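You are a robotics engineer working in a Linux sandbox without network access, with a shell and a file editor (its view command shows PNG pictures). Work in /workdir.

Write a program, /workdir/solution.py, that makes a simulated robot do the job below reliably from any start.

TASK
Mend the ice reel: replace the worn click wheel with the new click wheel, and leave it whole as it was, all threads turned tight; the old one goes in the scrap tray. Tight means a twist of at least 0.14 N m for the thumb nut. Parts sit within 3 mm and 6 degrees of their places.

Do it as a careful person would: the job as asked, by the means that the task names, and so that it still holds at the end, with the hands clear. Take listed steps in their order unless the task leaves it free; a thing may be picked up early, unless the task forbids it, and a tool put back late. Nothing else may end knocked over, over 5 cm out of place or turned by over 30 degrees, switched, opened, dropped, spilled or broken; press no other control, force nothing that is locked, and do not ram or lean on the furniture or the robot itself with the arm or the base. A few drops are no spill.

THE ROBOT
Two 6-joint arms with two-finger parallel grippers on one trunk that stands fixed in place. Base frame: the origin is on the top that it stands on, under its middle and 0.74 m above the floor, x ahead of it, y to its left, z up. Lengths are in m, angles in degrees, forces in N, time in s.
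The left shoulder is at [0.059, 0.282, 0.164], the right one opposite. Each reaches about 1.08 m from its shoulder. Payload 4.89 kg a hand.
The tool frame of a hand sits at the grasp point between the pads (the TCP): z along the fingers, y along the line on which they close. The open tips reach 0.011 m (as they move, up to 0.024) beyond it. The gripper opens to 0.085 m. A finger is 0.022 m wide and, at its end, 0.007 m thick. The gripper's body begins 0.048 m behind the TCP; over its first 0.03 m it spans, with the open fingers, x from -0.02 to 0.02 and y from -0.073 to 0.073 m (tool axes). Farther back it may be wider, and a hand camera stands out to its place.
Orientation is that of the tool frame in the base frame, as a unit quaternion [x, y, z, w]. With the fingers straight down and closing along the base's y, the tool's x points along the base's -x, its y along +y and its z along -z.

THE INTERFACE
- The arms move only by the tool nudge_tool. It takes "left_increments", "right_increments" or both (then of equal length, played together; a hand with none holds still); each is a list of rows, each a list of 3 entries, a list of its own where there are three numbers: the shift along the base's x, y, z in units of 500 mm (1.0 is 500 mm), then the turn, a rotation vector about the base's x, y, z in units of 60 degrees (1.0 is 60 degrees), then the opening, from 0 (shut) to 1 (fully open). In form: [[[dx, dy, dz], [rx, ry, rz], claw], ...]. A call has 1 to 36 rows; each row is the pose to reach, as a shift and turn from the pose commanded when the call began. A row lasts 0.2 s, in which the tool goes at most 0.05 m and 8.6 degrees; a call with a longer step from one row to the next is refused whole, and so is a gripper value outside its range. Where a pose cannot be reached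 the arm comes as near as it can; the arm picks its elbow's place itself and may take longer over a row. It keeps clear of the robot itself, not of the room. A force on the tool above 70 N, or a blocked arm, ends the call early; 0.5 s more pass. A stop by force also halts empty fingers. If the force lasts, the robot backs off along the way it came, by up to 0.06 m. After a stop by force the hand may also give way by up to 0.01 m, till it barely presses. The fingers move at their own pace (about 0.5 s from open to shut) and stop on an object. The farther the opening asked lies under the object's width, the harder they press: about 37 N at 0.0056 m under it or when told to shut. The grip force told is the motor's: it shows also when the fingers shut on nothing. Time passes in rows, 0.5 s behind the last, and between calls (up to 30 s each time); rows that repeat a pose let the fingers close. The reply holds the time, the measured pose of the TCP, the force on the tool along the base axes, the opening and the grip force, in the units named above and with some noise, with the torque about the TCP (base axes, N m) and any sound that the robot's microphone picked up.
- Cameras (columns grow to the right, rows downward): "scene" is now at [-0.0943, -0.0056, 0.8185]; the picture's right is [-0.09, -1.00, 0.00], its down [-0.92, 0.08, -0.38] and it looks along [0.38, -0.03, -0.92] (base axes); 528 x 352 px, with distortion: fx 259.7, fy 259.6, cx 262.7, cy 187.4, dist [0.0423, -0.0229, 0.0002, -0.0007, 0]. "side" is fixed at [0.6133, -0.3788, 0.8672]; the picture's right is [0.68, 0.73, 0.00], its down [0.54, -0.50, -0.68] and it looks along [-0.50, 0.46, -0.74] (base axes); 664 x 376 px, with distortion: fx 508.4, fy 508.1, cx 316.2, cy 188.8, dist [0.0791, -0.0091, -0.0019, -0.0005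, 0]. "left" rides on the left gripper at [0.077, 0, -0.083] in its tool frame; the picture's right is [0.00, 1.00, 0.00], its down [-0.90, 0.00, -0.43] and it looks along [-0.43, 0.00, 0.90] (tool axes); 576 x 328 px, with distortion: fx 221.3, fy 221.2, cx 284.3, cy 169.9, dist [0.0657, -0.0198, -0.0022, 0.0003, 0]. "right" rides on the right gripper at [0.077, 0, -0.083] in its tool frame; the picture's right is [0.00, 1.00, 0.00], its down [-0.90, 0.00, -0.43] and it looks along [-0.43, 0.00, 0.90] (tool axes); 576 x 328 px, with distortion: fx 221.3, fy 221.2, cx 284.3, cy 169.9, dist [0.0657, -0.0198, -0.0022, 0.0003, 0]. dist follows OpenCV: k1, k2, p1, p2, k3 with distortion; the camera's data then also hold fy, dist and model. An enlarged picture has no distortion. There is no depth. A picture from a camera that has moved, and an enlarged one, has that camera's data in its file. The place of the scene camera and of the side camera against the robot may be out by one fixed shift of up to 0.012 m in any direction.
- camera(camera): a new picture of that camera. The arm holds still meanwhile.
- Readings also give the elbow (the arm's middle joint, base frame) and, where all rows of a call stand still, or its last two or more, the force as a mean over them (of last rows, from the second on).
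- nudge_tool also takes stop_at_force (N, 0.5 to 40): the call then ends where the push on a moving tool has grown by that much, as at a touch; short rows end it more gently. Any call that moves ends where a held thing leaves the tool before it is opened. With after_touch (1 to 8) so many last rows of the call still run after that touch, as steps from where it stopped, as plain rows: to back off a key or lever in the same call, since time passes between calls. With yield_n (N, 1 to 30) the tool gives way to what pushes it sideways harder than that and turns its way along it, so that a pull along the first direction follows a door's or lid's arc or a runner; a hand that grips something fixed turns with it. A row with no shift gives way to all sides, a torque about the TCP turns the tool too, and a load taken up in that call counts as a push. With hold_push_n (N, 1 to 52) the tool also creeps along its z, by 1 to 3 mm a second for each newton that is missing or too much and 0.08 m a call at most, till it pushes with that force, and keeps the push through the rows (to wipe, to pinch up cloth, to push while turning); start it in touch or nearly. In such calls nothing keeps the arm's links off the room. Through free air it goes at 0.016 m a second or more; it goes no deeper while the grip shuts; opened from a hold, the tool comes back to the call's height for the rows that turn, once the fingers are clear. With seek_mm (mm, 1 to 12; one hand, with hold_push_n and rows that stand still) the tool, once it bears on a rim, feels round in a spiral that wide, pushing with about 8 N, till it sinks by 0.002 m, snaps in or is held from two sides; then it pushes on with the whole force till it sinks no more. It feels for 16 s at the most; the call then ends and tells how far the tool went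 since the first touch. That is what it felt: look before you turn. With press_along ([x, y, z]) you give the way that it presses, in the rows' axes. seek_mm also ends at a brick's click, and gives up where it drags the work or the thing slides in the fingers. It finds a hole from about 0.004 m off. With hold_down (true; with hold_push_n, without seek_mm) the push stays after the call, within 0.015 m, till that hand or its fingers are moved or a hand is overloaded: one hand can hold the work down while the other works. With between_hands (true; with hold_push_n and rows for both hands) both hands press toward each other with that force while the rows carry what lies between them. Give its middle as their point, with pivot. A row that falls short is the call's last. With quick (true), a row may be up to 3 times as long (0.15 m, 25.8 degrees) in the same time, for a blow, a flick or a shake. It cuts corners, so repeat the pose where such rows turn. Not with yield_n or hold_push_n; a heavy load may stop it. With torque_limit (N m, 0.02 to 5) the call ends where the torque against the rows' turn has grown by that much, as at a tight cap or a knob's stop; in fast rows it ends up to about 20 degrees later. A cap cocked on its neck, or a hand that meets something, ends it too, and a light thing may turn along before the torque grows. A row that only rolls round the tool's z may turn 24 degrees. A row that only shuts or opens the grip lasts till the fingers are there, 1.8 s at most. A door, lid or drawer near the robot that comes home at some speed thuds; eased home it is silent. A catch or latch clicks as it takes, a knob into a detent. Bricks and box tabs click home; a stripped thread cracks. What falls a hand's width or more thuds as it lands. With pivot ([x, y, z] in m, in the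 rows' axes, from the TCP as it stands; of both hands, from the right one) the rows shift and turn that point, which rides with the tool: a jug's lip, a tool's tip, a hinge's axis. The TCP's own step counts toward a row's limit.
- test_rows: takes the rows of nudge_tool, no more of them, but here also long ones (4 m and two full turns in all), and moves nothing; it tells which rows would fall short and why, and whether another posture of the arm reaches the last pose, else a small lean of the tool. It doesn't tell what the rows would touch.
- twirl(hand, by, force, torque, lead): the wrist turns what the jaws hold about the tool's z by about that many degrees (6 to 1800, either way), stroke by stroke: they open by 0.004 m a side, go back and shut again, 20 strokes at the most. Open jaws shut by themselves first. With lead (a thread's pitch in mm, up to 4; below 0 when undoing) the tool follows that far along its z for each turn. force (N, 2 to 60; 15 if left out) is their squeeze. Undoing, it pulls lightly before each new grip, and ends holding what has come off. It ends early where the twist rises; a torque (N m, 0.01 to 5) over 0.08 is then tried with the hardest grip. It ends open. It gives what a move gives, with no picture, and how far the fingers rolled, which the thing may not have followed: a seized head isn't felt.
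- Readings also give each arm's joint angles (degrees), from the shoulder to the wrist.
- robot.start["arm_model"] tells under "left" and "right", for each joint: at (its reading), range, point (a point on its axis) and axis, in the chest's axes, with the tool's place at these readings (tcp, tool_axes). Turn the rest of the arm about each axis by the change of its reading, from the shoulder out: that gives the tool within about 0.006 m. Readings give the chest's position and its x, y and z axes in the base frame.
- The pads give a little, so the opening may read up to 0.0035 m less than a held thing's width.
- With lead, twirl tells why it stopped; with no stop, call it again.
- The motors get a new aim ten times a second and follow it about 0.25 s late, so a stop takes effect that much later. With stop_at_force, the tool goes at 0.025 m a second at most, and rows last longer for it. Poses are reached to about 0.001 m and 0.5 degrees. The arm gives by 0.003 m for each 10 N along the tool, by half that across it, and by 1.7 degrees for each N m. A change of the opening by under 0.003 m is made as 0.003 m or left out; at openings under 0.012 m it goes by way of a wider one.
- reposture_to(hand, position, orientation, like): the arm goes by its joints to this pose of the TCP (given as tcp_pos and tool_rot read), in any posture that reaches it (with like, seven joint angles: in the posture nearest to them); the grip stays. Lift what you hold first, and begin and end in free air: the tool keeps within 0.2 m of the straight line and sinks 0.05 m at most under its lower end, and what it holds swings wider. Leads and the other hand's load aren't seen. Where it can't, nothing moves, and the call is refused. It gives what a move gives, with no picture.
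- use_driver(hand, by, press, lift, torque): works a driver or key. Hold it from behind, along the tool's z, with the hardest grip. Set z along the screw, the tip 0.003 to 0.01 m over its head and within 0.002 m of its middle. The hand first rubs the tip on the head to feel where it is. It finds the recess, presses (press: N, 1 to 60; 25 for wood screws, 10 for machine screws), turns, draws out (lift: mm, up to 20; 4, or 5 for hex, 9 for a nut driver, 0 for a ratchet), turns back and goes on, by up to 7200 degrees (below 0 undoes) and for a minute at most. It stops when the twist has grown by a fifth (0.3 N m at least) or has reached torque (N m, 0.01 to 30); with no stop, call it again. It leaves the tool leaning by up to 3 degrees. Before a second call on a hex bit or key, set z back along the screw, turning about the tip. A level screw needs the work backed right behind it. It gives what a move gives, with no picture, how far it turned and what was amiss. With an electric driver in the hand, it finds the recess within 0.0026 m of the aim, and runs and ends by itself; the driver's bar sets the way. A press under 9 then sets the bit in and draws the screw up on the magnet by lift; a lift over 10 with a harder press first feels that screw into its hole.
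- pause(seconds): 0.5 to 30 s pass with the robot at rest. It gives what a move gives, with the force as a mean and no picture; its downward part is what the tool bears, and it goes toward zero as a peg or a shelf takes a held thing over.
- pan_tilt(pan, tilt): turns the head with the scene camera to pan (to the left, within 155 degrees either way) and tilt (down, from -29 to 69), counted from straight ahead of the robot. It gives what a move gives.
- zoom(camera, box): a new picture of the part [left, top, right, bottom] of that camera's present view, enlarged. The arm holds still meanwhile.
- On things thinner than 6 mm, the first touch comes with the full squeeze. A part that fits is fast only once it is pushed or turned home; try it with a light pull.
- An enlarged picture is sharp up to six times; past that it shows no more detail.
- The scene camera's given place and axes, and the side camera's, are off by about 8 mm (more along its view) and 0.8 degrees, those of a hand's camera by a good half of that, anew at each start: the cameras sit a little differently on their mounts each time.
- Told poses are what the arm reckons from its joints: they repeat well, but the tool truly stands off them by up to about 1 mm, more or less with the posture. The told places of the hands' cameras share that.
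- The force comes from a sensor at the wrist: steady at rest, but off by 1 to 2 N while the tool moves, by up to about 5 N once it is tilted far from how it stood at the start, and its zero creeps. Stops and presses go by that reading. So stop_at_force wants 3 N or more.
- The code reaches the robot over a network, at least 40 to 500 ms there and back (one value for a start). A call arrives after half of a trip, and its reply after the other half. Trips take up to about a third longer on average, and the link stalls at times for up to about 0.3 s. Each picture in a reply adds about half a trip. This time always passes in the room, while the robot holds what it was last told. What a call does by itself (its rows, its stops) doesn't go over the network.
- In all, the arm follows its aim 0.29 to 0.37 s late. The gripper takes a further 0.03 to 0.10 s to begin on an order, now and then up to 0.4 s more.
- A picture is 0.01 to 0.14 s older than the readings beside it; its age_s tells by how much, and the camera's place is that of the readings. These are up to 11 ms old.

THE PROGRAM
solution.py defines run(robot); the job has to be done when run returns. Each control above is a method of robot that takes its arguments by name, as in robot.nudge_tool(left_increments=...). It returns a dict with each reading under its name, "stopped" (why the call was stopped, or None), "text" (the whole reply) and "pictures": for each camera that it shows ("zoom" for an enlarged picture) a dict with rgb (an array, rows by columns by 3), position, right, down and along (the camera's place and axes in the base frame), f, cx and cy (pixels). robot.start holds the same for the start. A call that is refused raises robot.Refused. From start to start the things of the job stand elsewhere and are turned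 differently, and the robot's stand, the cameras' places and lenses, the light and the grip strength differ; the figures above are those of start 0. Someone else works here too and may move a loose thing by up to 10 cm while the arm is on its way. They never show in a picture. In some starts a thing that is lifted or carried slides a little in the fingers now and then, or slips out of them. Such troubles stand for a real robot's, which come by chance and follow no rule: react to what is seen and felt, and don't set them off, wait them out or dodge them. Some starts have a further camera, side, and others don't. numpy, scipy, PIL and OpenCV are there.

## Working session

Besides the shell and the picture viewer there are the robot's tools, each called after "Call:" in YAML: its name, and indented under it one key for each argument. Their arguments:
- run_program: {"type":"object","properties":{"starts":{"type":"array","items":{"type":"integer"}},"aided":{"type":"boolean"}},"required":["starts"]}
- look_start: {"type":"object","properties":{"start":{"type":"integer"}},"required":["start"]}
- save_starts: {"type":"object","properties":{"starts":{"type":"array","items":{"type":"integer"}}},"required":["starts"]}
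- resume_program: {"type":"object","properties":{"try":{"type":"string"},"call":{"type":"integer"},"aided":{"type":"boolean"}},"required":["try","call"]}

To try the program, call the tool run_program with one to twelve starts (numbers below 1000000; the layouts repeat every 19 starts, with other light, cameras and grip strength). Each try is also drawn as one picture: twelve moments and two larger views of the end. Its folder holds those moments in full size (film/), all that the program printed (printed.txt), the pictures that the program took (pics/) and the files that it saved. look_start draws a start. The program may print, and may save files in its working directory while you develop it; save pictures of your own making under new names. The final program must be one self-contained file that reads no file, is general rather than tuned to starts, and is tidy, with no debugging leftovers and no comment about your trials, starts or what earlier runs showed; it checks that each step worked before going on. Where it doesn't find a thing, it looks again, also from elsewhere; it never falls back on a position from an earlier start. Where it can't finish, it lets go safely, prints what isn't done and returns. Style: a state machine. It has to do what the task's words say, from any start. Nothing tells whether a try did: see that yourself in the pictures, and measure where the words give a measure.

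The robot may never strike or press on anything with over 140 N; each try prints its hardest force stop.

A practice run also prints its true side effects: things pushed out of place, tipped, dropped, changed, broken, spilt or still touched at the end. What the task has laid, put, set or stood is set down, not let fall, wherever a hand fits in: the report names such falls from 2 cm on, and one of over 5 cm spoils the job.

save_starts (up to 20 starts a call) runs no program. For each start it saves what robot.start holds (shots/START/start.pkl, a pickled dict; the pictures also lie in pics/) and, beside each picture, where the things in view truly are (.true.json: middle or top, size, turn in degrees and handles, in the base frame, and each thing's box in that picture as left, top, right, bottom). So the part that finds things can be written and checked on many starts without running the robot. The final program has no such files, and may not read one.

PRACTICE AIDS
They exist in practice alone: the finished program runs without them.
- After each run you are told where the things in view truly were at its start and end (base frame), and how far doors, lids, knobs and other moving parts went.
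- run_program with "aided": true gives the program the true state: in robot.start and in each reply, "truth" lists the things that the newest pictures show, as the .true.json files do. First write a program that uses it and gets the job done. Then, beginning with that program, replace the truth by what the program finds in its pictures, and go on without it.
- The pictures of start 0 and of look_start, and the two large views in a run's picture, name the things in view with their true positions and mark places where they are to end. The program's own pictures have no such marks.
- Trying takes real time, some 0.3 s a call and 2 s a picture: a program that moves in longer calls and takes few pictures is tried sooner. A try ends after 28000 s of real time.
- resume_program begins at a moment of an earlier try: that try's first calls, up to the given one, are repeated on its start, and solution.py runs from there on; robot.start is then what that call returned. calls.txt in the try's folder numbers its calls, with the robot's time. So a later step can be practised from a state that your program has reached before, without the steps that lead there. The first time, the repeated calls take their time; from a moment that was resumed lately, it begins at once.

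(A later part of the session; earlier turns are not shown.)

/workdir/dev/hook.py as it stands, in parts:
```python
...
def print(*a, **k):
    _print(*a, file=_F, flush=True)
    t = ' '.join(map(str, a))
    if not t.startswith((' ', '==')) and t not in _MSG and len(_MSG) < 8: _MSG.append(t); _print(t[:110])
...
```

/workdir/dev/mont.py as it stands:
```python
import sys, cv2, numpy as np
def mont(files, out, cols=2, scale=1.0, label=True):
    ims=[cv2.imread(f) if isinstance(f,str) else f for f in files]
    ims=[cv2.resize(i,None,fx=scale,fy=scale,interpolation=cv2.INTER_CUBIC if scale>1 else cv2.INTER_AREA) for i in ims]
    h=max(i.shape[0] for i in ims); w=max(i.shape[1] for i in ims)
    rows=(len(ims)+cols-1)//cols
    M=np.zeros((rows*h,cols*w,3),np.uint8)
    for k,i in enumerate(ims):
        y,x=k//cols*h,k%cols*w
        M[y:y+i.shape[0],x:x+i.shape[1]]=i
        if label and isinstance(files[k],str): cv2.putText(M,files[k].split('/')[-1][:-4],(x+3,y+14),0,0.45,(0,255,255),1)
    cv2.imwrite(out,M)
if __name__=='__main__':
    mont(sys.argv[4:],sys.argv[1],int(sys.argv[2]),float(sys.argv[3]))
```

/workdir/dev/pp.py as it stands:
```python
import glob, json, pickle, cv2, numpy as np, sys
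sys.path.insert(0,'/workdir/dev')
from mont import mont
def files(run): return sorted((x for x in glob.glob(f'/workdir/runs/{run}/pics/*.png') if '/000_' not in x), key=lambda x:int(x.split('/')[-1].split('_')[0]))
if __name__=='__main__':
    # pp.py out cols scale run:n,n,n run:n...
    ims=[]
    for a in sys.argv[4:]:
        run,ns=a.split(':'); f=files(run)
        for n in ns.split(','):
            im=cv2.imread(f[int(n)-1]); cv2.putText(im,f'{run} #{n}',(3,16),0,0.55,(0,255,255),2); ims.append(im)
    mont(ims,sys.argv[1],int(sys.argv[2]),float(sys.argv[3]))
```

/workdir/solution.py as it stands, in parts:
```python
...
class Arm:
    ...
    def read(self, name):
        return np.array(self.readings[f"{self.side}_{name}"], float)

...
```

Call:
run_program:
  starts: [8000,8001,8002,8003,8004,8005,8006,8007,8008,8009,8010,8011]

```text
start 8000: the program ran to its end; ended at 806 s after 241 calls; force stops 0; side effects: none; picture: runs/032_start8000/film.png
truly, at the start (base frame, m): new click wheel middle [0.354, -0.392, 0.005], turned -69.0 degrees; reel spool middle [0.23, -0.08, 0.069], turned -90.0 degrees; drag collar middle [0.23, -0.08, 0.079], turned -90.0 degrees; thumb nut middle [0.23, -0.08, 0.093], turned -90.0 degrees; scrap tray top [0.241, -0.23, 0.004], turned 37.0 degrees; reel leaflet middle [0.551, -0.191, 0.133], turned -89.0 degrees; scrap tray middle [0.241, -0.23, 0.012], turned 37.0 degrees
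truly, at the end (base frame, m): new click wheel middle [0.23, -0.08, 0.047], turned -90.0 degrees; reel spool middle [0.23, -0.08, 0.069], turned -88.0 degrees; drag collar middle [0.23, -0.08, 0.079], turned -90.0 degrees; thumb nut middle [0.23, -0.08, 0.093], turned -3.0 degrees; worn click wheel middle [0.258, -0.218, 0.009], turned -25.0 degrees; scrap tray top [0.241, -0.23, 0.004], turned 37.0 degrees; lake window right casement middle [0.819, 0.281, 0.648], turned to 0.0 degrees (shut 0.0, open 60.0)
truly, parts that move: lake window right casement turns from 0 (shut) to 60 (open) degrees: 0 at the start, 0 to 0 on the way, 0 at the end; lake window left casement turns from 0 (shut) to 60 (open) degrees: 0 at the start, 0 to 0 on the way, 0 at the end
The reel is mended, and its thumb nut is tight with 0.21 N m.

start 8001: the program ran to its end; ended at 879 s after 242 calls; force stops 0; side effects: none; picture: runs/032_start8001/film.png
truly, at the start (base frame, m): new click wheel middle [0.304, 0.008, 0.005], turned 97.0 degrees; reel spool middle [0.23, 0.02, 0.069], turned -90.0 degrees; drag collar middle [0.23, 0.02, 0.079], turned -90.0 degrees; thumb nut middle [0.23, 0.02, 0.093], turned -90.0 degrees; scrap tray top [0.22, -0.32, 0.004], turned -90.0 degrees; reel leaflet middle [0.487, 0.073, 0.133], turned -81.0 degrees; tackle window right casement middle [0.819, -0.469, 0.648], turned to 0.0 degrees (shut 0.0, open 60.0); lake window left casement middle [0.819, -0.031, 0.648], turned to 0.0 degrees (shut 0.0, open 60.0)
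truly, at the end (base frame, m): new click wheel middle [0.23, 0.02, 0.047], turned -30.0 degrees; reel spool middle [0.23, 0.02, 0.069], turned -89.0 degrees; drag collar middle [0.23, 0.02, 0.079], turned -90.0 degrees; thumb nut middle [0.23, 0.02, 0.093], turned 7.0 degrees; worn click wheel middle [0.224, -0.321, 0.009], turned -44.0 degrees; scrap tray top [0.22, -0.32, 0.004], turned -90.0 degrees; reel leaflet middle [0.487, 0.073, 0.133], turned -81.0 degrees
truly, parts that move: tackle window right casement turns from 0 (shut) to 60 (open) degrees: 0 at the start, 0 to 0 on the way, 0 at the end; lake window left casement turns from 0 (shut) to 60 (open) degrees: 0 at the start, 0 to 0 on the way, 0 at the end
The reel is mended, and its thumb nut is tight with 0.21 N m.

start 8002: the program ran to its end; ended at 807 s after 251 calls; force stops 0; side effects: none; picture: runs/032_start8002/film.png
truly, at the start (base frame, m): new click wheel middle [0.261, -0.237, 0.005], turned 33.0 degrees; reel spool middle [0.33, -0.03, 0.069], turned -90.0 degrees; drag collar middle [0.33, -0.03, 0.079], turned -90.0 degrees; thumb nut middle [0.33, -0.03, 0.093], turned -90.0 degrees; scrap tray top [0.32, -0.37, 0.004], turned -90.0 degrees; reel leaflet middle [0.595, -0.143, 0.133], turned -84.0 degrees; scrap tray middle [0.32, -0.37, 0.012], turned -90.0 degrees
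truly, at the end (base frame, m): new click wheel middle [0.33, -0.03, 0.047], turned -10.0 degrees; reel spool middle [0.33, -0.03, 0.069], turned -88.0 degrees; drag collar middle [0.33, -0.03, 0.079], turned -89.0 degrees; thumb nut middle [0.33, -0.03, 0.093], turned 9.0 degrees; worn click wheel middle [0.323, -0.366, 0.009], turned -46.0 degrees; scrap tray top [0.32, -0.37, 0.004], turned -90.0 degrees
grasp: the fingers did not shut on the drag collar
The reel is mended, and its thumb nut is tight with 0.21 N m.

start 8003: the program ran to its end; ended at 896 s after 250 calls; force stops 0; side effects: none; picture: runs/032_start8003/film.png
truly, at the start (base frame, m): new click wheel middle [0.302, -0.257, 0.005], turned 125.0 degrees; reel spool middle [0.23, 0.02, 0.069], turned -90.0 degrees; drag collar middle [0.23, 0.02, 0.079], turned -90.0 degrees; thumb nut middle [0.23, 0.02, 0.093], turned -90.0 degrees; scrap tray top [0.345, -0.039, 0.004], turned 100.0 degrees; reel leaflet middle [0.545, 0.045, 0.133], turned -88.0 degrees; scrap tray middle [0.345, -0.039, 0.012], turned 100.0 degrees
truly, at the end (base frame, m): new click wheel middle [0.23, 0.02, 0.047], turned 91.0 degrees; reel spool middle [0.23, 0.02, 0.069], turned -88.0 degrees; drag collar middle [0.23, 0.02, 0.079], turned -90.0 degrees; thumb nut middle [0.23, 0.02, 0.093], turned 12.0 degrees; worn click wheel middle [0.347, -0.04, 0.009], turned -36.0 degrees; scrap tray top [0.345, -0.039, 0.004], turned 100.0 degrees; reel leaflet middle [0.545, 0.045, 0.133], turned -88.0 degrees
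The reel is mended, and its thumb nut is tight with 0.21 N m.

start 8004: the program ran to its end; ended at 913 s after 277 calls; force stops 0; side effects: none; picture: runs/032_start8004/film.png
truly, at the start (base frame, m): new click wheel middle [0.346, -0.246, 0.005], turned 142.0 degrees; reel spool middle [0.28, -0.13, 0.069], turned -90.0 degrees; drag collar middle [0.28, -0.13, 0.079], turned -90.0 degrees; thumb nut middle [0.28, -0.13, 0.093], turned -90.0 degrees; scrap tray top [0.27, -0.47, 0.004], turned -90.0 degrees; reel leaflet middle [0.507, -0.087, 0.133], turned -90.0 degrees; scrap tray middle [0.27, -0.47, 0.012], turned -90.0 degrees
truly, at the end (base frame, m): new click wheel middle [0.28, -0.13, 0.047], turned 91.0 degrees; reel spool middle [0.28, -0.13, 0.069], turned -89.0 degrees; drag collar middle [0.28, -0.13, 0.079], turned -90.0 degrees; thumb nut middle [0.28, -0.13, 0.093], turned -1.0 degrees; worn click wheel middle [0.272, -0.484, 0.009], turned -104.0 degrees; scrap tray top [0.27, -0.47, 0.004], turned -90.0 degrees; reel leaflet middle [0.507, -0.087, 0.133], turned -90.0 degrees
grasp: the fingers did not shut on the thumb nut
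The reel is mended, and its thumb nut is tight with 0.22 N m.

start 8005: the program ran to its end; ended at 828 s after 245 calls; force stops 0; side effects: none; picture: runs/032_start8005/film.png
truly, at the start (base frame, m): new click wheel middle [0.401, -0.008, 0.005], turned -94.0 degrees; reel spool middle [0.33, 0.02, 0.069], turned -90.0 degrees; drag collar middle [0.33, 0.02, 0.079], turned -90.0 degrees; thumb nut middle [0.33, 0.02, 0.093], turned -90.0 degrees; scrap tray top [0.388, -0.134, 0.004], turned -173.0 degrees; reel leaflet middle [0.608, 0.013, 0.133], turned -87.0 degrees; scrap tray middle [0.388, -0.134, 0.012], turned -173.0 degrees
truly, at the end (base frame, m): new click wheel middle [0.33, 0.02, 0.047], turned 171.0 degrees; reel spool middle [0.33, 0.02, 0.069], turned -89.0 degrees; drag collar middle [0.33, 0.02, 0.079], turned -82.0 degrees; thumb nut middle [0.33, 0.02, 0.093], turned -9.0 degrees; worn click wheel middle [0.384, -0.137, 0.009], turned -95.0 degrees; scrap tray top [0.388, -0.134, 0.004], turned -173.0 degrees; reel leaflet middle [0.608, 0.013, 0.133], turned -87.0 degrees
The reel is mended, and its thumb nut is tight with 0.21 N m.

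start 8006: the program ran to its end; ended at 814 s after 246 calls; force stops 0; side effects: none; picture: runs/032_start8006/film.png
truly, at the start (base frame, m): new click wheel middle [0.398, -0.232, 0.005], turned 96.0 degrees; reel spool middle [0.28, 0.02, 0.069], turned -90.0 degrees; drag collar middle [0.28, 0.02, 0.079], turned -90.0 degrees; thumb nut middle [0.28, 0.02, 0.093], turned -90.0 degrees; worn click wheel middle [0.28, 0.02, 0.047], turned -90.0 degrees; scrap tray top [0.27, -0.32, 0.004], turned -90.0 degrees; reel leaflet middle [0.492, 0.058, 0.133], turned -94.0 degrees; scrap tray middle [0.27, -0.32, 0.012], turned -90.0 degrees; lake window left casement middle [0.869, -0.031, 0.648], turned to 0.0 degrees (shut 0.0, open 60.0)
truly, at the end (base frame, m): new click wheel middle [0.28, 0.02, 0.047], turned 50.0 degrees; reel spool middle [0.28, 0.02, 0.069], turned -89.0 degrees; drag collar middle [0.28, 0.019, 0.079], turned -90.0 degrees; thumb nut middle [0.28, 0.02, 0.093], turned 17.0 degrees; worn click wheel middle [0.274, -0.318, 0.009], turned -46.0 degrees; scrap tray top [0.27, -0.32, 0.004], turned -90.0 degrees; reel leaflet middle [0.492, 0.058, 0.133], turned -94.0 degrees
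truly, parts that move: lake window left casement turns from 0 (shut) to 60 (open) degrees: 0 at the start, 0 to 0 on the way, 0 at the end; tackle window right casement turns from 0 (shut) to 60 (open) degrees: 0 at the start, 0 to 0 on the way, 0 at the end
The reel is mended, and its thumb nut is tight with 0.22 N m.

start 8007: the program ran to its end; ended at 792 s after 231 calls; force stops 0; side effects: none; picture: runs/032_start8007/film.png
truly, at the start (base frame, m): new click wheel middle [0.372, -0.174, 0.005], turned -23.0 degrees; reel spool middle [0.28, 0.02, 0.069], turned -90.0 degrees; drag collar middle [0.28, 0.02, 0.079], turned -90.0 degrees; thumb nut middle [0.28, 0.02, 0.093], turned -90.0 degrees; scrap tray top [0.27, -0.32, 0.004], turned -90.0 degrees; reel leaflet middle [0.541, 0.049, 0.133], turned -98.0 degrees; scrap tray middle [0.27, -0.32, 0.012], turned -90.0 degrees
truly, at the end (base frame, m): new click wheel middle [0.28, 0.02, 0.047], turned 10.0 degrees; reel spool middle [0.28, 0.02, 0.069], turned -89.0 degrees; drag collar middle [0.28, 0.02, 0.079], turned -90.0 degrees; thumb nut middle [0.28, 0.02, 0.093], turned 8.0 degrees; worn click wheel middle [0.273, -0.317, 0.009], turned -44.0 degrees; scrap tray top [0.27, -0.32, 0.004], turned -90.0 degrees; reel leaflet middle [0.541, 0.049, 0.133], turned -98.0 degrees
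truly, parts that move: tackle window right casement turns from 0 (shut) to 60 (open) degrees: 0 at the start, 0 to 0 on the way, 0 at the end
The reel is mended, and its thumb nut is tight with 0.22 N m.

start 8008: the program ran to its end; ended at 858 s after 270 calls; force stops 0; side effects: none; picture: runs/032_start8008/film.png
truly, at the start (base frame, m): new click wheel middle [0.171, -0.341, 0.005], turned 155.0 degrees; reel spool middle [0.23, -0.08, 0.069], turned -90.0 degrees; drag collar middle [0.23, -0.08, 0.079], turned -90.0 degrees; thumb nut middle [0.23, -0.08, 0.093], turned -90.0 degrees; scrap tray top [0.322, -0.327, 0.004], turned -74.0 degrees; reel leaflet middle [0.488, 0.025, 0.133], turned -103.0 degrees; scrap tray middle [0.322, -0.327, 0.012], turned -74.0 degrees
truly, at the end (base frame, m): reel spool middle [0.23, -0.08, 0.069], turned -90.0 degrees; drag collar middle [0.23, -0.08, 0.079], turned -89.0 degrees; thumb nut middle [0.23, -0.08, 0.093], turned 8.0 degrees; worn click wheel middle [0.324, -0.324, 0.009], turned -15.0 degrees; scrap tray top [0.322, -0.327, 0.004], turned -74.0 degrees; reel leaflet middle [0.488, 0.025, 0.133], turned -103.0 degrees; lake window right casement middle [0.819, 0.281, 0.648], turned to 0.0 degrees (shut 0.0, open 60.0)
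truly, parts that move: lake window right casement turns from 0 (shut) to 60 (open) degrees: 0 at the start, 0 to 0 on the way, 0 at the end
The reel is mended, and its thumb nut is tight with 0.21 N m.

start 8009: the program ran to its end; ended at 848 s after 267 calls; force stops 0; side effects: none; picture: runs/032_start8009/film.png
truly, at the start (base frame, m): new click wheel middle [0.468, -0.088, 0.005], turned -36.0 degrees; reel spool middle [0.33, -0.08, 0.069], turned -90.0 degrees; drag collar middle [0.33, -0.08, 0.079], turned -90.0 degrees; thumb nut middle [0.33, -0.08, 0.093], turned -90.0 degrees; scrap tray top [0.397, -0.256, 0.004], turned -35.0 degrees; reel leaflet middle [0.626, -0.152, 0.133], turned -88.0 degrees; scrap tray middle [0.397, -0.256, 0.012], turned -35.0 degrees
truly, at the end (base frame, m): new click wheel middle [0.33, -0.08, 0.047], turned -29.0 degrees; reel spool middle [0.33, -0.08, 0.069], turned -89.0 degrees; drag collar middle [0.33, -0.08, 0.079], turned -90.0 degrees; thumb nut middle [0.33, -0.08, 0.093], turned 13.0 degrees; worn click wheel middle [0.396, -0.258, 0.009], turned -170.0 degrees; scrap tray top [0.397, -0.256, 0.004], turned -35.0 degrees
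grasp: the fingers did not shut on the new click wheel
The reel is mended, and its thumb nut is tight with 0.22 N m.

start 8010: the program ran to its end; ended at 830 s after 239 calls; force stops 0; side effects: none; picture: runs/032_start8010/film.png
truly, at the start (base frame, m): new click wheel middle [0.276, 0.046, 0.005], turned 38.0 degrees; reel spool middle [0.33, -0.03, 0.069], turned -90.0 degrees; drag collar middle [0.33, -0.03, 0.079], turned -90.0 degrees; thumb nut middle [0.33, -0.03, 0.093], turned -90.0 degrees; scrap tray top [0.32, -0.37, 0.004], turned -90.0 degrees; reel leaflet middle [0.582, 0.006, 0.133], turned -100.0 degrees; scrap tray middle [0.32, -0.37, 0.012], turned -90.0 degrees
truly, at the end (base frame, m): new click wheel middle [0.33, -0.03, 0.047], turned -50.0 degrees; reel spool middle [0.33, -0.03, 0.069], turned -89.0 degrees; drag collar middle [0.33, -0.03, 0.079], turned -90.0 degrees; thumb nut middle [0.33, -0.03, 0.093], turned 16.0 degrees; worn click wheel middle [0.322, -0.371, 0.009], turned -45.0 degrees; scrap tray top [0.32, -0.37, 0.004], turned -90.0 degrees; reel leaflet middle [0.582, 0.006, 0.133], turned -100.0 degrees
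The reel is mended, and its thumb nut is tight with 0.21 N m.

start 8011: the program ran to its end; ended at 767 s after 247 calls; force stops 0; side effects: none; picture: runs/032_start8011/film.png
truly, at the start (base frame, m): new click wheel middle [0.425, -0.028, 0.005], turned 109.0 degrees; reel spool middle [0.33, -0.03, 0.069], turned -90.0 degrees; drag collar middle [0.33, -0.03, 0.079], turned -90.0 degrees; thumb nut middle [0.33, -0.03, 0.093], turned -90.0 degrees; scrap tray top [0.422, -0.222, 0.004], turned -32.0 degrees; reel leaflet middle [0.664, -0.044, 0.133], turned -89.0 degrees; scrap tray middle [0.422, -0.222, 0.012], turned -32.0 degrees
truly, at the end (base frame, m): new click wheel middle [0.33, -0.03, 0.047], turned 69.0 degrees; reel spool middle [0.33, -0.03, 0.069], turned -88.0 degrees; drag collar middle [0.33, -0.03, 0.079], turned -94.0 degrees; thumb nut middle [0.33, -0.03, 0.093], turned 17.0 degrees; worn click wheel middle [0.422, -0.222, 0.009], turned -138.0 degrees; scrap tray top [0.422, -0.222, 0.004], turned -32.0 degrees; reel leaflet middle [0.664, -0.044, 0.133], turned -89.0 degrees
The reel is mended, and its thumb nut is tight with 0.21 N m.
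```

Call:
run_program:
  starts: [8012,8013,8014,8015,8016,8017,8018,8019,8020,8021,8022,8023]

```text
start 8012: the program ran to its end; ended at 802 s after 220 calls; force stops 0; side effects: none; picture: runs/033_start8012/film.png
truly, at the start (base frame, m): new click wheel middle [0.494, -0.204, 0.005], turned 78.0 degrees; reel spool middle [0.33, 0.02, 0.069], turned -90.0 degrees; drag collar middle [0.33, 0.02, 0.079], turned -90.0 degrees; thumb nut middle [0.33, 0.02, 0.093], turned -90.0 degrees; scrap tray top [0.32, -0.32, 0.004], turned -90.0 degrees; reel leaflet middle [0.555, 0.12, 0.133], turned -73.0 degrees; scrap tray middle [0.32, -0.32, 0.012], turned -90.0 degrees
truly, at the end (base frame, m): new click wheel middle [0.33, 0.02, 0.047], turned 31.0 degrees; reel spool middle [0.33, 0.02, 0.069], turned -88.0 degrees; drag collar middle [0.33, 0.02, 0.079], turned -90.0 degrees; thumb nut middle [0.33, 0.02, 0.093], turned -11.0 degrees; worn click wheel middle [0.321, -0.313, 0.009], turned -75.0 degrees; scrap tray top [0.32, -0.32, 0.004], turned -90.0 degrees; reel leaflet middle [0.555, 0.12, 0.133], turned -73.0 degrees
The reel is mended, and its thumb nut is tight with 0.21 N m.

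start 8013: the program ran to its end; ended at 844 s after 234 calls; force stops 0; side effects: none; picture: runs/033_start8013/film.png
truly, at the start (base frame, m): new click wheel middle [0.347, 0.002, 0.005], turned 149.0 degrees; reel spool middle [0.28, 0.02, 0.069], turned -90.0 degrees; drag collar middle [0.28, 0.02, 0.079], turned -90.0 degrees; thumb nut middle [0.28, 0.02, 0.093], turned -90.0 degrees; scrap tray top [0.27, -0.32, 0.004], turned -90.0 degrees; reel leaflet middle [0.534, 0.002, 0.133], turned -96.0 degrees; tackle window right casement middle [0.869, -0.469, 0.648], turned to 0.0 degrees (shut 0.0, open 60.0)
truly, at the end (base frame, m): new click wheel middle [0.28, 0.02, 0.047], turned 50.0 degrees; reel spool middle [0.28, 0.02, 0.069], turned -89.0 degrees; drag collar middle [0.28, 0.02, 0.079], turned -90.0 degrees; thumb nut middle [0.28, 0.02, 0.093], turned -3.0 degrees; worn click wheel middle [0.273, -0.322, 0.009], turned -46.0 degrees; scrap tray top [0.27, -0.32, 0.004], turned -90.0 degrees; reel leaflet middle [0.534, 0.002, 0.133], turned -96.0 degrees
truly, parts that move: tackle window right casement turns from 0 (shut) to 60 (open) degrees: 0 at the start, 0 to 0 on the way, 0 at the end
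The reel is mended, and its thumb nut is tight with 0.24 N m.

start 8014: the program ran to its end; ended at 838 s after 260 calls; force stops 0; side effects: none; picture: runs/033_start8014/film.png
truly, at the start (base frame, m): new click wheel middle [0.311, -0.178, 0.005], turned 151.0 degrees; reel spool middle [0.33, 0.02, 0.069], turned -90.0 degrees; drag collar middle [0.33, 0.02, 0.079], turned -90.0 degrees; thumb nut middle [0.33, 0.02, 0.093], turned -90.0 degrees; reel leaflet middle [0.555, -0.028, 0.133], turned -70.0 degrees; tackle window right casement middle [0.919, -0.469, 0.648], turned to 0.0 degrees (shut 0.0, open 60.0)
truly, at the end (base frame, m): reel spool middle [0.33, 0.02, 0.069], turned -89.0 degrees; drag collar middle [0.33, 0.02, 0.079], turned -90.0 degrees; thumb nut middle [0.33, 0.02, 0.093], turned -8.0 degrees; worn click wheel middle [0.324, -0.32, 0.009], turned -46.0 degrees; scrap tray top [0.32, -0.32, 0.004], turned -90.0 degrees; reel leaflet middle [0.555, -0.028, 0.133], turned -70.0 degrees
truly, parts that move: tackle window right casement turns from 0 (shut) to 60 (open) degrees: 0 at the start, 0 to 0 on the way, 0 at the end
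The reel is mended, and its thumb nut is tight with 0.21 N m.

start 8015: the program ran to its end; ended at 776 s after 227 calls; force stops 0; side effects: none; picture: runs/033_start8015/film.png
truly, at the start (base frame, m): new click wheel middle [0.324, 0.04, 0.005], turned -19.0 degrees; reel spool middle [0.23, 0.02, 0.069], turned -90.0 degrees; drag collar middle [0.23, 0.02, 0.079], turned -90.0 degrees; thumb nut middle [0.23, 0.02, 0.093], turned -90.0 degrees; worn click wheel middle [0.23, 0.02, 0.047], turned -90.0 degrees; scrap tray top [0.22, -0.32, 0.004], turned -90.0 degrees; reel leaflet middle [0.474, 0.135, 0.133], turned -92.0 degrees; tackle window right casement middle [0.819, -0.469, 0.648], turned to 0.0 degrees (shut 0.0, open 60.0)
truly, at the end (base frame, m): new click wheel middle [0.23, 0.02, 0.047], turned -89.0 degrees; reel spool middle [0.23, 0.02, 0.069], turned -88.0 degrees; drag collar middle [0.23, 0.02, 0.079], turned -88.0 degrees; thumb nut middle [0.23, 0.02, 0.093], turned 8.0 degrees; worn click wheel middle [0.225, -0.317, 0.009], turned -45.0 degrees; scrap tray top [0.22, -0.32, 0.004], turned -90.0 degrees; reel leaflet middle [0.474, 0.135, 0.133], turned -92.0 degrees
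truly, parts that move: tackle window right casement turns from 0 (shut) to 60 (open) degrees: 0 at the start, 0 to 0 on the way, 0 at the end; lake window left casement turns from 0 (shut) to 60 (open) degrees: 0 at the start, 0 to 0 on the way, 0 at the end
The reel is mended, and its thumb nut is tight with 0.23 N m.

start 8016: the program ran to its end; ended at 796 s after 249 calls; force stops 0; side effects: none; picture: runs/033_start8016/film.png
truly, at the start (base frame, m): new click wheel middle [0.232, -0.131, 0.005], turned 70.0 degrees; reel spool middle [0.33, 0.02, 0.069], turned -90.0 degrees; drag collar middle [0.33, 0.02, 0.079], turned -90.0 degrees; thumb nut middle [0.33, 0.02, 0.093], turned -90.0 degrees; scrap tray top [0.32, -0.32, 0.004], turned -90.0 degrees; reel leaflet middle [0.623, -0.09, 0.133], turned -83.0 degrees
truly, at the end (base frame, m): new click wheel middle [0.33, 0.02, 0.047], turned 30.0 degrees; reel spool middle [0.33, 0.02, 0.069], turned -88.0 degrees; drag collar middle [0.33, 0.02, 0.079], turned -95.0 degrees; thumb nut middle [0.33, 0.02, 0.093], turned -5.0 degrees; worn click wheel middle [0.324, -0.318, 0.009], turned -46.0 degrees; scrap tray top [0.32, -0.32, 0.004], turned -90.0 degrees
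The reel is mended, and its thumb nut is tight with 0.21 N m.

start 8017: the program ran to its end; ended at 865 s after 254 calls; force stops 0; side effects: none; picture: runs/033_start8017/film.png
truly, at the start (base frame, m): new click wheel middle [0.419, 0.026, 0.005], turned -151.0 degrees; reel spool middle [0.28, -0.03, 0.069], turned -90.0 degrees; drag collar middle [0.28, -0.03, 0.079], turned -90.0 degrees; thumb nut middle [0.28, -0.03, 0.093], turned -90.0 degrees; scrap tray top [0.363, -0.094, 0.004], turned -86.0 degrees; reel leaflet middle [0.587, -0.085, 0.133], turned -95.0 degrees; scrap tray middle [0.363, -0.094, 0.012], turned -86.0 degrees
truly, at the end (base frame, m): new click wheel middle [0.28, -0.03, 0.047], turned 170.0 degrees; reel spool middle [0.28, -0.03, 0.069], turned -89.0 degrees; drag collar middle [0.28, -0.03, 0.079], turned -90.0 degrees; thumb nut middle [0.28, -0.03, 0.093], turned 12.0 degrees; worn click wheel middle [0.366, -0.094, 0.009], turned -42.0 degrees; scrap tray top [0.363, -0.094, 0.004], turned -86.0 degrees; reel leaflet middle [0.587, -0.085, 0.133], turned -95.0 degrees
truly, parts that move: tackle window right casement turns from 0 (shut) to 60 (open) degrees: 0 at the start, 0 to 0 on the way, 0 at the end
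The reel is mended, and its thumb nut is tight with 0.22 N m.

start 8018: the program ran to its end; ended at 775 s after 254 calls; force stops 0; side effects: none; picture: runs/033_start8018/film.png
truly, at the start (base frame, m): new click wheel middle [0.239, 0.038, 0.005], turned -116.0 degrees; reel spool middle [0.18, 0.07, 0.069], turned -90.0 degrees; drag collar middle [0.18, 0.07, 0.079], turned -90.0 degrees; thumb nut middle [0.18, 0.07, 0.093], turned -90.0 degrees; scrap tray top [0.25, -0.154, 0.004], turned -38.0 degrees; reel leaflet middle [0.504, -0.002, 0.133], turned -91.0 degrees; scrap tray middle [0.25, -0.154, 0.012], turned -38.0 degrees
truly, at the end (base frame, m): new click wheel middle [0.18, 0.07, 0.047], turned 151.0 degrees; reel spool middle [0.18, 0.07, 0.069], turned -89.0 degrees; drag collar middle [0.18, 0.07, 0.079], turned -90.0 degrees; thumb nut middle [0.18, 0.07, 0.093], turned 9.0 degrees; worn click wheel middle [0.247, -0.157, 0.009], turned -173.0 degrees; scrap tray top [0.25, -0.154, 0.004], turned -38.0 degrees; reel leaflet middle [0.504, -0.002, 0.133], turned -91.0 degrees; lake window left casement middle [0.769, 0.019, 0.648], turned to 0.0 degrees (shut 0.0, open 60.0); lake window right casement middle [0.77, 0.431, 0.648], turned to 0.0 degrees (shut 0.0, open 60.0)
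truly, parts that move: lake window right casement turns from 0 (shut) to 60 (open) degrees: 0 at the start, 0 to 0 on the way, 0 at the end; lake window left casement turns from 0 (shut) to 60 (open) degrees: 0 at the start, 0 to 0 on the way, 0 at the end; tackle window right casement turns from 0 (shut) to 60 (open) degrees: 0 at the start, 0 to 0 on the way, 0 at the end
The reel is mended, and its thumb nut is tight with 0.22 N m.

start 8019: the program ran to its end; ended at 830 s after 228 calls; force stops 0; side effects: none; picture: runs/033_start8019/film.png
truly, at the start (base frame, m): new click wheel middle [0.354, -0.392, 0.005], turned -69.0 degrees; reel spool middle [0.23, -0.08, 0.069], turned -90.0 degrees; drag collar middle [0.23, -0.08, 0.079], turned -90.0 degrees; thumb nut middle [0.23, -0.08, 0.093], turned -90.0 degrees; scrap tray top [0.241, -0.23, 0.004], turned 37.0 degrees; reel leaflet middle [0.551, -0.191, 0.133], turned -89.0 degrees; scrap tray middle [0.241, -0.23, 0.012], turned 37.0 degrees
truly, at the end (base frame, m): new click wheel middle [0.23, -0.08, 0.047], turned -90.0 degrees; reel spool middle [0.23, -0.08, 0.069], turned -89.0 degrees; drag collar middle [0.23, -0.08, 0.079], turned -90.0 degrees; thumb nut middle [0.23, -0.08, 0.093], turned -14.0 degrees; worn click wheel middle [0.258, -0.224, 0.009], turned -40.0 degrees; scrap tray top [0.241, -0.23, 0.004], turned 37.0 degrees
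The reel is mended, and its thumb nut is tight with 0.24 N m.

start 8020: the program ran to its end; ended at 839 s after 236 calls; force stops 0; side effects: none; picture: runs/033_start8020/film.png
truly, at the start (base frame, m): new click wheel middle [0.304, 0.008, 0.005], turned 97.0 degrees; reel spool middle [0.23, 0.02, 0.069], turned -90.0 degrees; drag collar middle [0.23, 0.02, 0.079], turned -90.0 degrees; thumb nut middle [0.23, 0.02, 0.093], turned -90.0 degrees; scrap tray top [0.22, -0.32, 0.004], turned -90.0 degrees; reel leaflet middle [0.487, 0.073, 0.133], turned -81.0 degrees; tackle window right casement middle [0.819, -0.469, 0.648], turned to 0.0 degrees (shut 0.0, open 60.0); lake window left casement middle [0.819, -0.031, 0.648], turned to 0.0 degrees (shut 0.0, open 60.0)
truly, at the end (base frame, m): new click wheel middle [0.23, 0.02, 0.047], turned -29.0 degrees; reel spool middle [0.23, 0.02, 0.069], turned -89.0 degrees; drag collar middle [0.23, 0.02, 0.079], turned -90.0 degrees; thumb nut middle [0.23, 0.02, 0.093], turned -7.0 degrees; worn click wheel middle [0.223, -0.315, 0.009], turned -75.0 degrees; scrap tray top [0.22, -0.32, 0.004], turned -90.0 degrees; reel leaflet middle [0.487, 0.073, 0.133], turned -81.0 degrees
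truly, parts that move: tackle window right casement turns from 0 (shut) to 60 (open) degrees: 0 at the start, 0 to 0 on the way, 0 at the end; lake window left casement turns from 0 (shut) to 60 (open) degrees: 0 at the start, 0 to 0 on the way, 0 at the end
The reel is mended, and its thumb nut is tight with 0.24 N m.

start 8021: the program ran to its end; ended at 737 s after 233 calls; force stops 0; side effects: none; picture: runs/033_start8021/film.png
truly, at the start (base frame, m): new click wheel middle [0.261, -0.237, 0.005], turned 33.0 degrees; reel spool middle [0.33, -0.03, 0.069], turned -90.0 degrees; drag collar middle [0.33, -0.03, 0.079], turned -90.0 degrees; thumb nut middle [0.33, -0.03, 0.093], turned -90.0 degrees; scrap tray top [0.32, -0.37, 0.004], turned -90.0 degrees; reel leaflet middle [0.595, -0.143, 0.133], turned -84.0 degrees
truly, at the end (base frame, m): new click wheel middle [0.33, -0.03, 0.047], turned -10.0 degrees; reel spool middle [0.33, -0.03, 0.069], turned -88.0 degrees; drag collar middle [0.33, -0.03, 0.079], turned -90.0 degrees; thumb nut middle [0.33, -0.03, 0.093], turned -12.0 degrees; worn click wheel middle [0.322, -0.366, 0.009], turned -45.0 degrees; scrap tray top [0.32, -0.37, 0.004], turned -90.0 degrees
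The reel is mended, and its thumb nut is tight with 0.23 N m.

start 8022: the program ran to its end; ended at 830 s after 225 calls; force stops 0; side effects: none; picture: runs/033_start8022/film.png
truly, at the start (base frame, m): new click wheel middle [0.302, -0.257, 0.005], turned 125.0 degrees; reel spool middle [0.23, 0.02, 0.069], turned -90.0 degrees; drag collar middle [0.23, 0.02, 0.079], turned -90.0 degrees; thumb nut middle [0.23, 0.02, 0.093], turned -90.0 degrees; scrap tray top [0.345, -0.039, 0.004], turned 100.0 degrees; reel leaflet middle [0.545, 0.045, 0.133], turned -88.0 degrees; scrap tray middle [0.345, -0.039, 0.012], turned 100.0 degrees; lake window left casement middle [0.819, -0.031, 0.648], turned to 0.0 degrees (shut 0.0, open 60.0)
truly, at the end (base frame, m): new click wheel middle [0.23, 0.02, 0.047], turned 91.0 degrees; reel spool middle [0.23, 0.02, 0.069], turned -89.0 degrees; drag collar middle [0.23, 0.02, 0.079], turned -90.0 degrees; thumb nut middle [0.23, 0.02, 0.093], turned 13.0 degrees; worn click wheel middle [0.346, -0.039, 0.009], turned -36.0 degrees; scrap tray top [0.345, -0.039, 0.004], turned 100.0 degrees; reel leaflet middle [0.545, 0.045, 0.133], turned -88.0 degrees
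truly, parts that move: lake window left casement turns from 0 (shut) to 60 (open) degrees: 0 at the start, 0 to 0 on the way, 0 at the end
The reel is mended, and its thumb nut is tight with 0.21 N m.

start 8023: the program ran to its end; ended at 825 s after 242 calls; force stops 0; side effects: none; picture: runs/033_start8023/film.png
truly, at the start (base frame, m): new click wheel middle [0.345, -0.246, 0.005], turned 142.0 degrees; reel spool middle [0.28, -0.13, 0.069], turned -90.0 degrees; drag collar middle [0.28, -0.13, 0.079], turned -90.0 degrees; thumb nut middle [0.28, -0.13, 0.093], turned -90.0 degrees; scrap tray top [0.27, -0.47, 0.004], turned -90.0 degrees; reel leaflet middle [0.507, -0.087, 0.133], turned -90.0 degrees; scrap tray middle [0.27, -0.47, 0.012], turned -90.0 degrees
truly, at the end (base frame, m): new click wheel middle [0.28, -0.13, 0.047], turned 91.0 degrees; reel spool middle [0.28, -0.13, 0.069], turned -89.0 degrees; drag collar middle [0.28, -0.13, 0.079], turned -89.0 degrees; thumb nut middle [0.28, -0.13, 0.093], turned -9.0 degrees; worn click wheel middle [0.268, -0.453, 0.009], turned -89.0 degrees; scrap tray top [0.27, -0.47, 0.004], turned -90.0 degrees; reel leaflet middle [0.507, -0.087, 0.133], turned -90.0 degrees
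The reel is mended, and its thumb nut is tight with 0.21 N m.
```

```bash
cd /workdir && md5sum solution.py dev/solution_v6.py && cat runs/03[23]_*/printed.txt | sort | uniq -c; grep -l "leant on" runs/03[23]_*/calls.txt; python3 - <<'E'
import sys,glob,cv2,re; sys.path.insert(0,'dev')
from pp import files
from mont import mont
import numpy as np
def tile(f,t):
    im=cv2.resize(cv2.imread(f),(420,240)); cv2.putText(im,t,(3,14),0,0.45,(0,255,255),1); return im
ims=[]
for run in ('032_start8008','033_start8014'):
    fs=sorted(glob.glob(f'runs/{run}/film/*.png'))
    ims+=[tile(fs[0],run+' first'),tile(fs[-1],run+' last'),tile(files(run)[-3],run+' nut check')]
mont(ims,'/tmp/a.png',3,1.0)
E
head -3 runs/032_start8002/calls.txt | cut -c1-200; for s in 8002 8004 8009; do ls runs/032_start$s/pics | grep -E "_(left|right)\.png" | tr '\n' ' '; echo; done
```

```text
0b33b6c808af1c710cbff3ff8965eba6  solution.py
0b33b6c808af1c710cbff3ff8965eba6  dev/solution_v6.py
     13 The reel is mended, and its thumb nut is tight with 0.21 N m.
      6 The reel is mended, and its thumb nut is tight with 0.22 N m.
      2 The reel is mended, and its thumb nut is tight with 0.23 N m.
      3 The reel is mended, and its thumb nut is tight with 0.24 N m.
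      1 grasp: the fingers did not shut on the drag collar
      1 grasp: the fingers did not shut on the new click wheel
      1 grasp: the fingers did not shut on the thumb nut
1 0.9 s nudge_tool
2 5.5 s nudge_tool
3 10.4 s nudge_tool
000_left.png 000_right.png 011_right.png 012_right.png 063_left.png 064_left.png 138_left.png 207_left.png 283_left.png 
000_left.png 000_right.png 010_right.png 011_right.png 063_left.png 064_left.png 139_left.png 229_left.png 312_left.png 
000_left.png 000_right.png 010_right.png 011_right.png 061_left.png 062_left.png 136_left.png 140_left.png 163_left.png 300_left.png 
```

View /tmp/a.png

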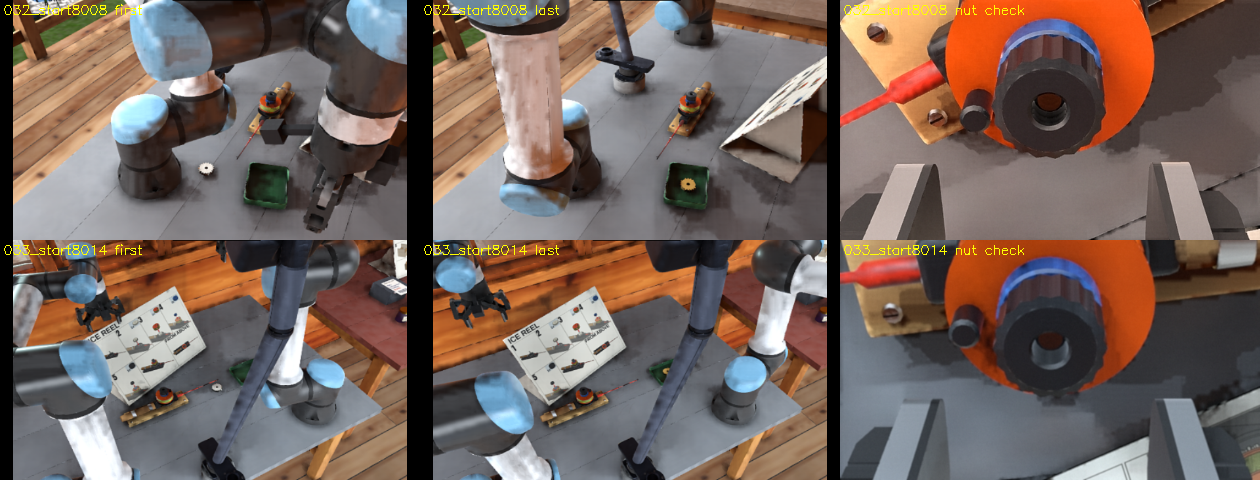

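```bash
cd /workdir && md5sum solution.py dev/solution_v6.py && python3 -c "import ast;ast.parse(open('solution.py').read());print('parses')" && wc -l solution.py
```

```text
0b33b6c808af1c710cbff3ff8965eba6  solution.py
0b33b6c808af1c710cbff3ff8965eba6  dev/solution_v6.py
parses
1885 solution.py
```

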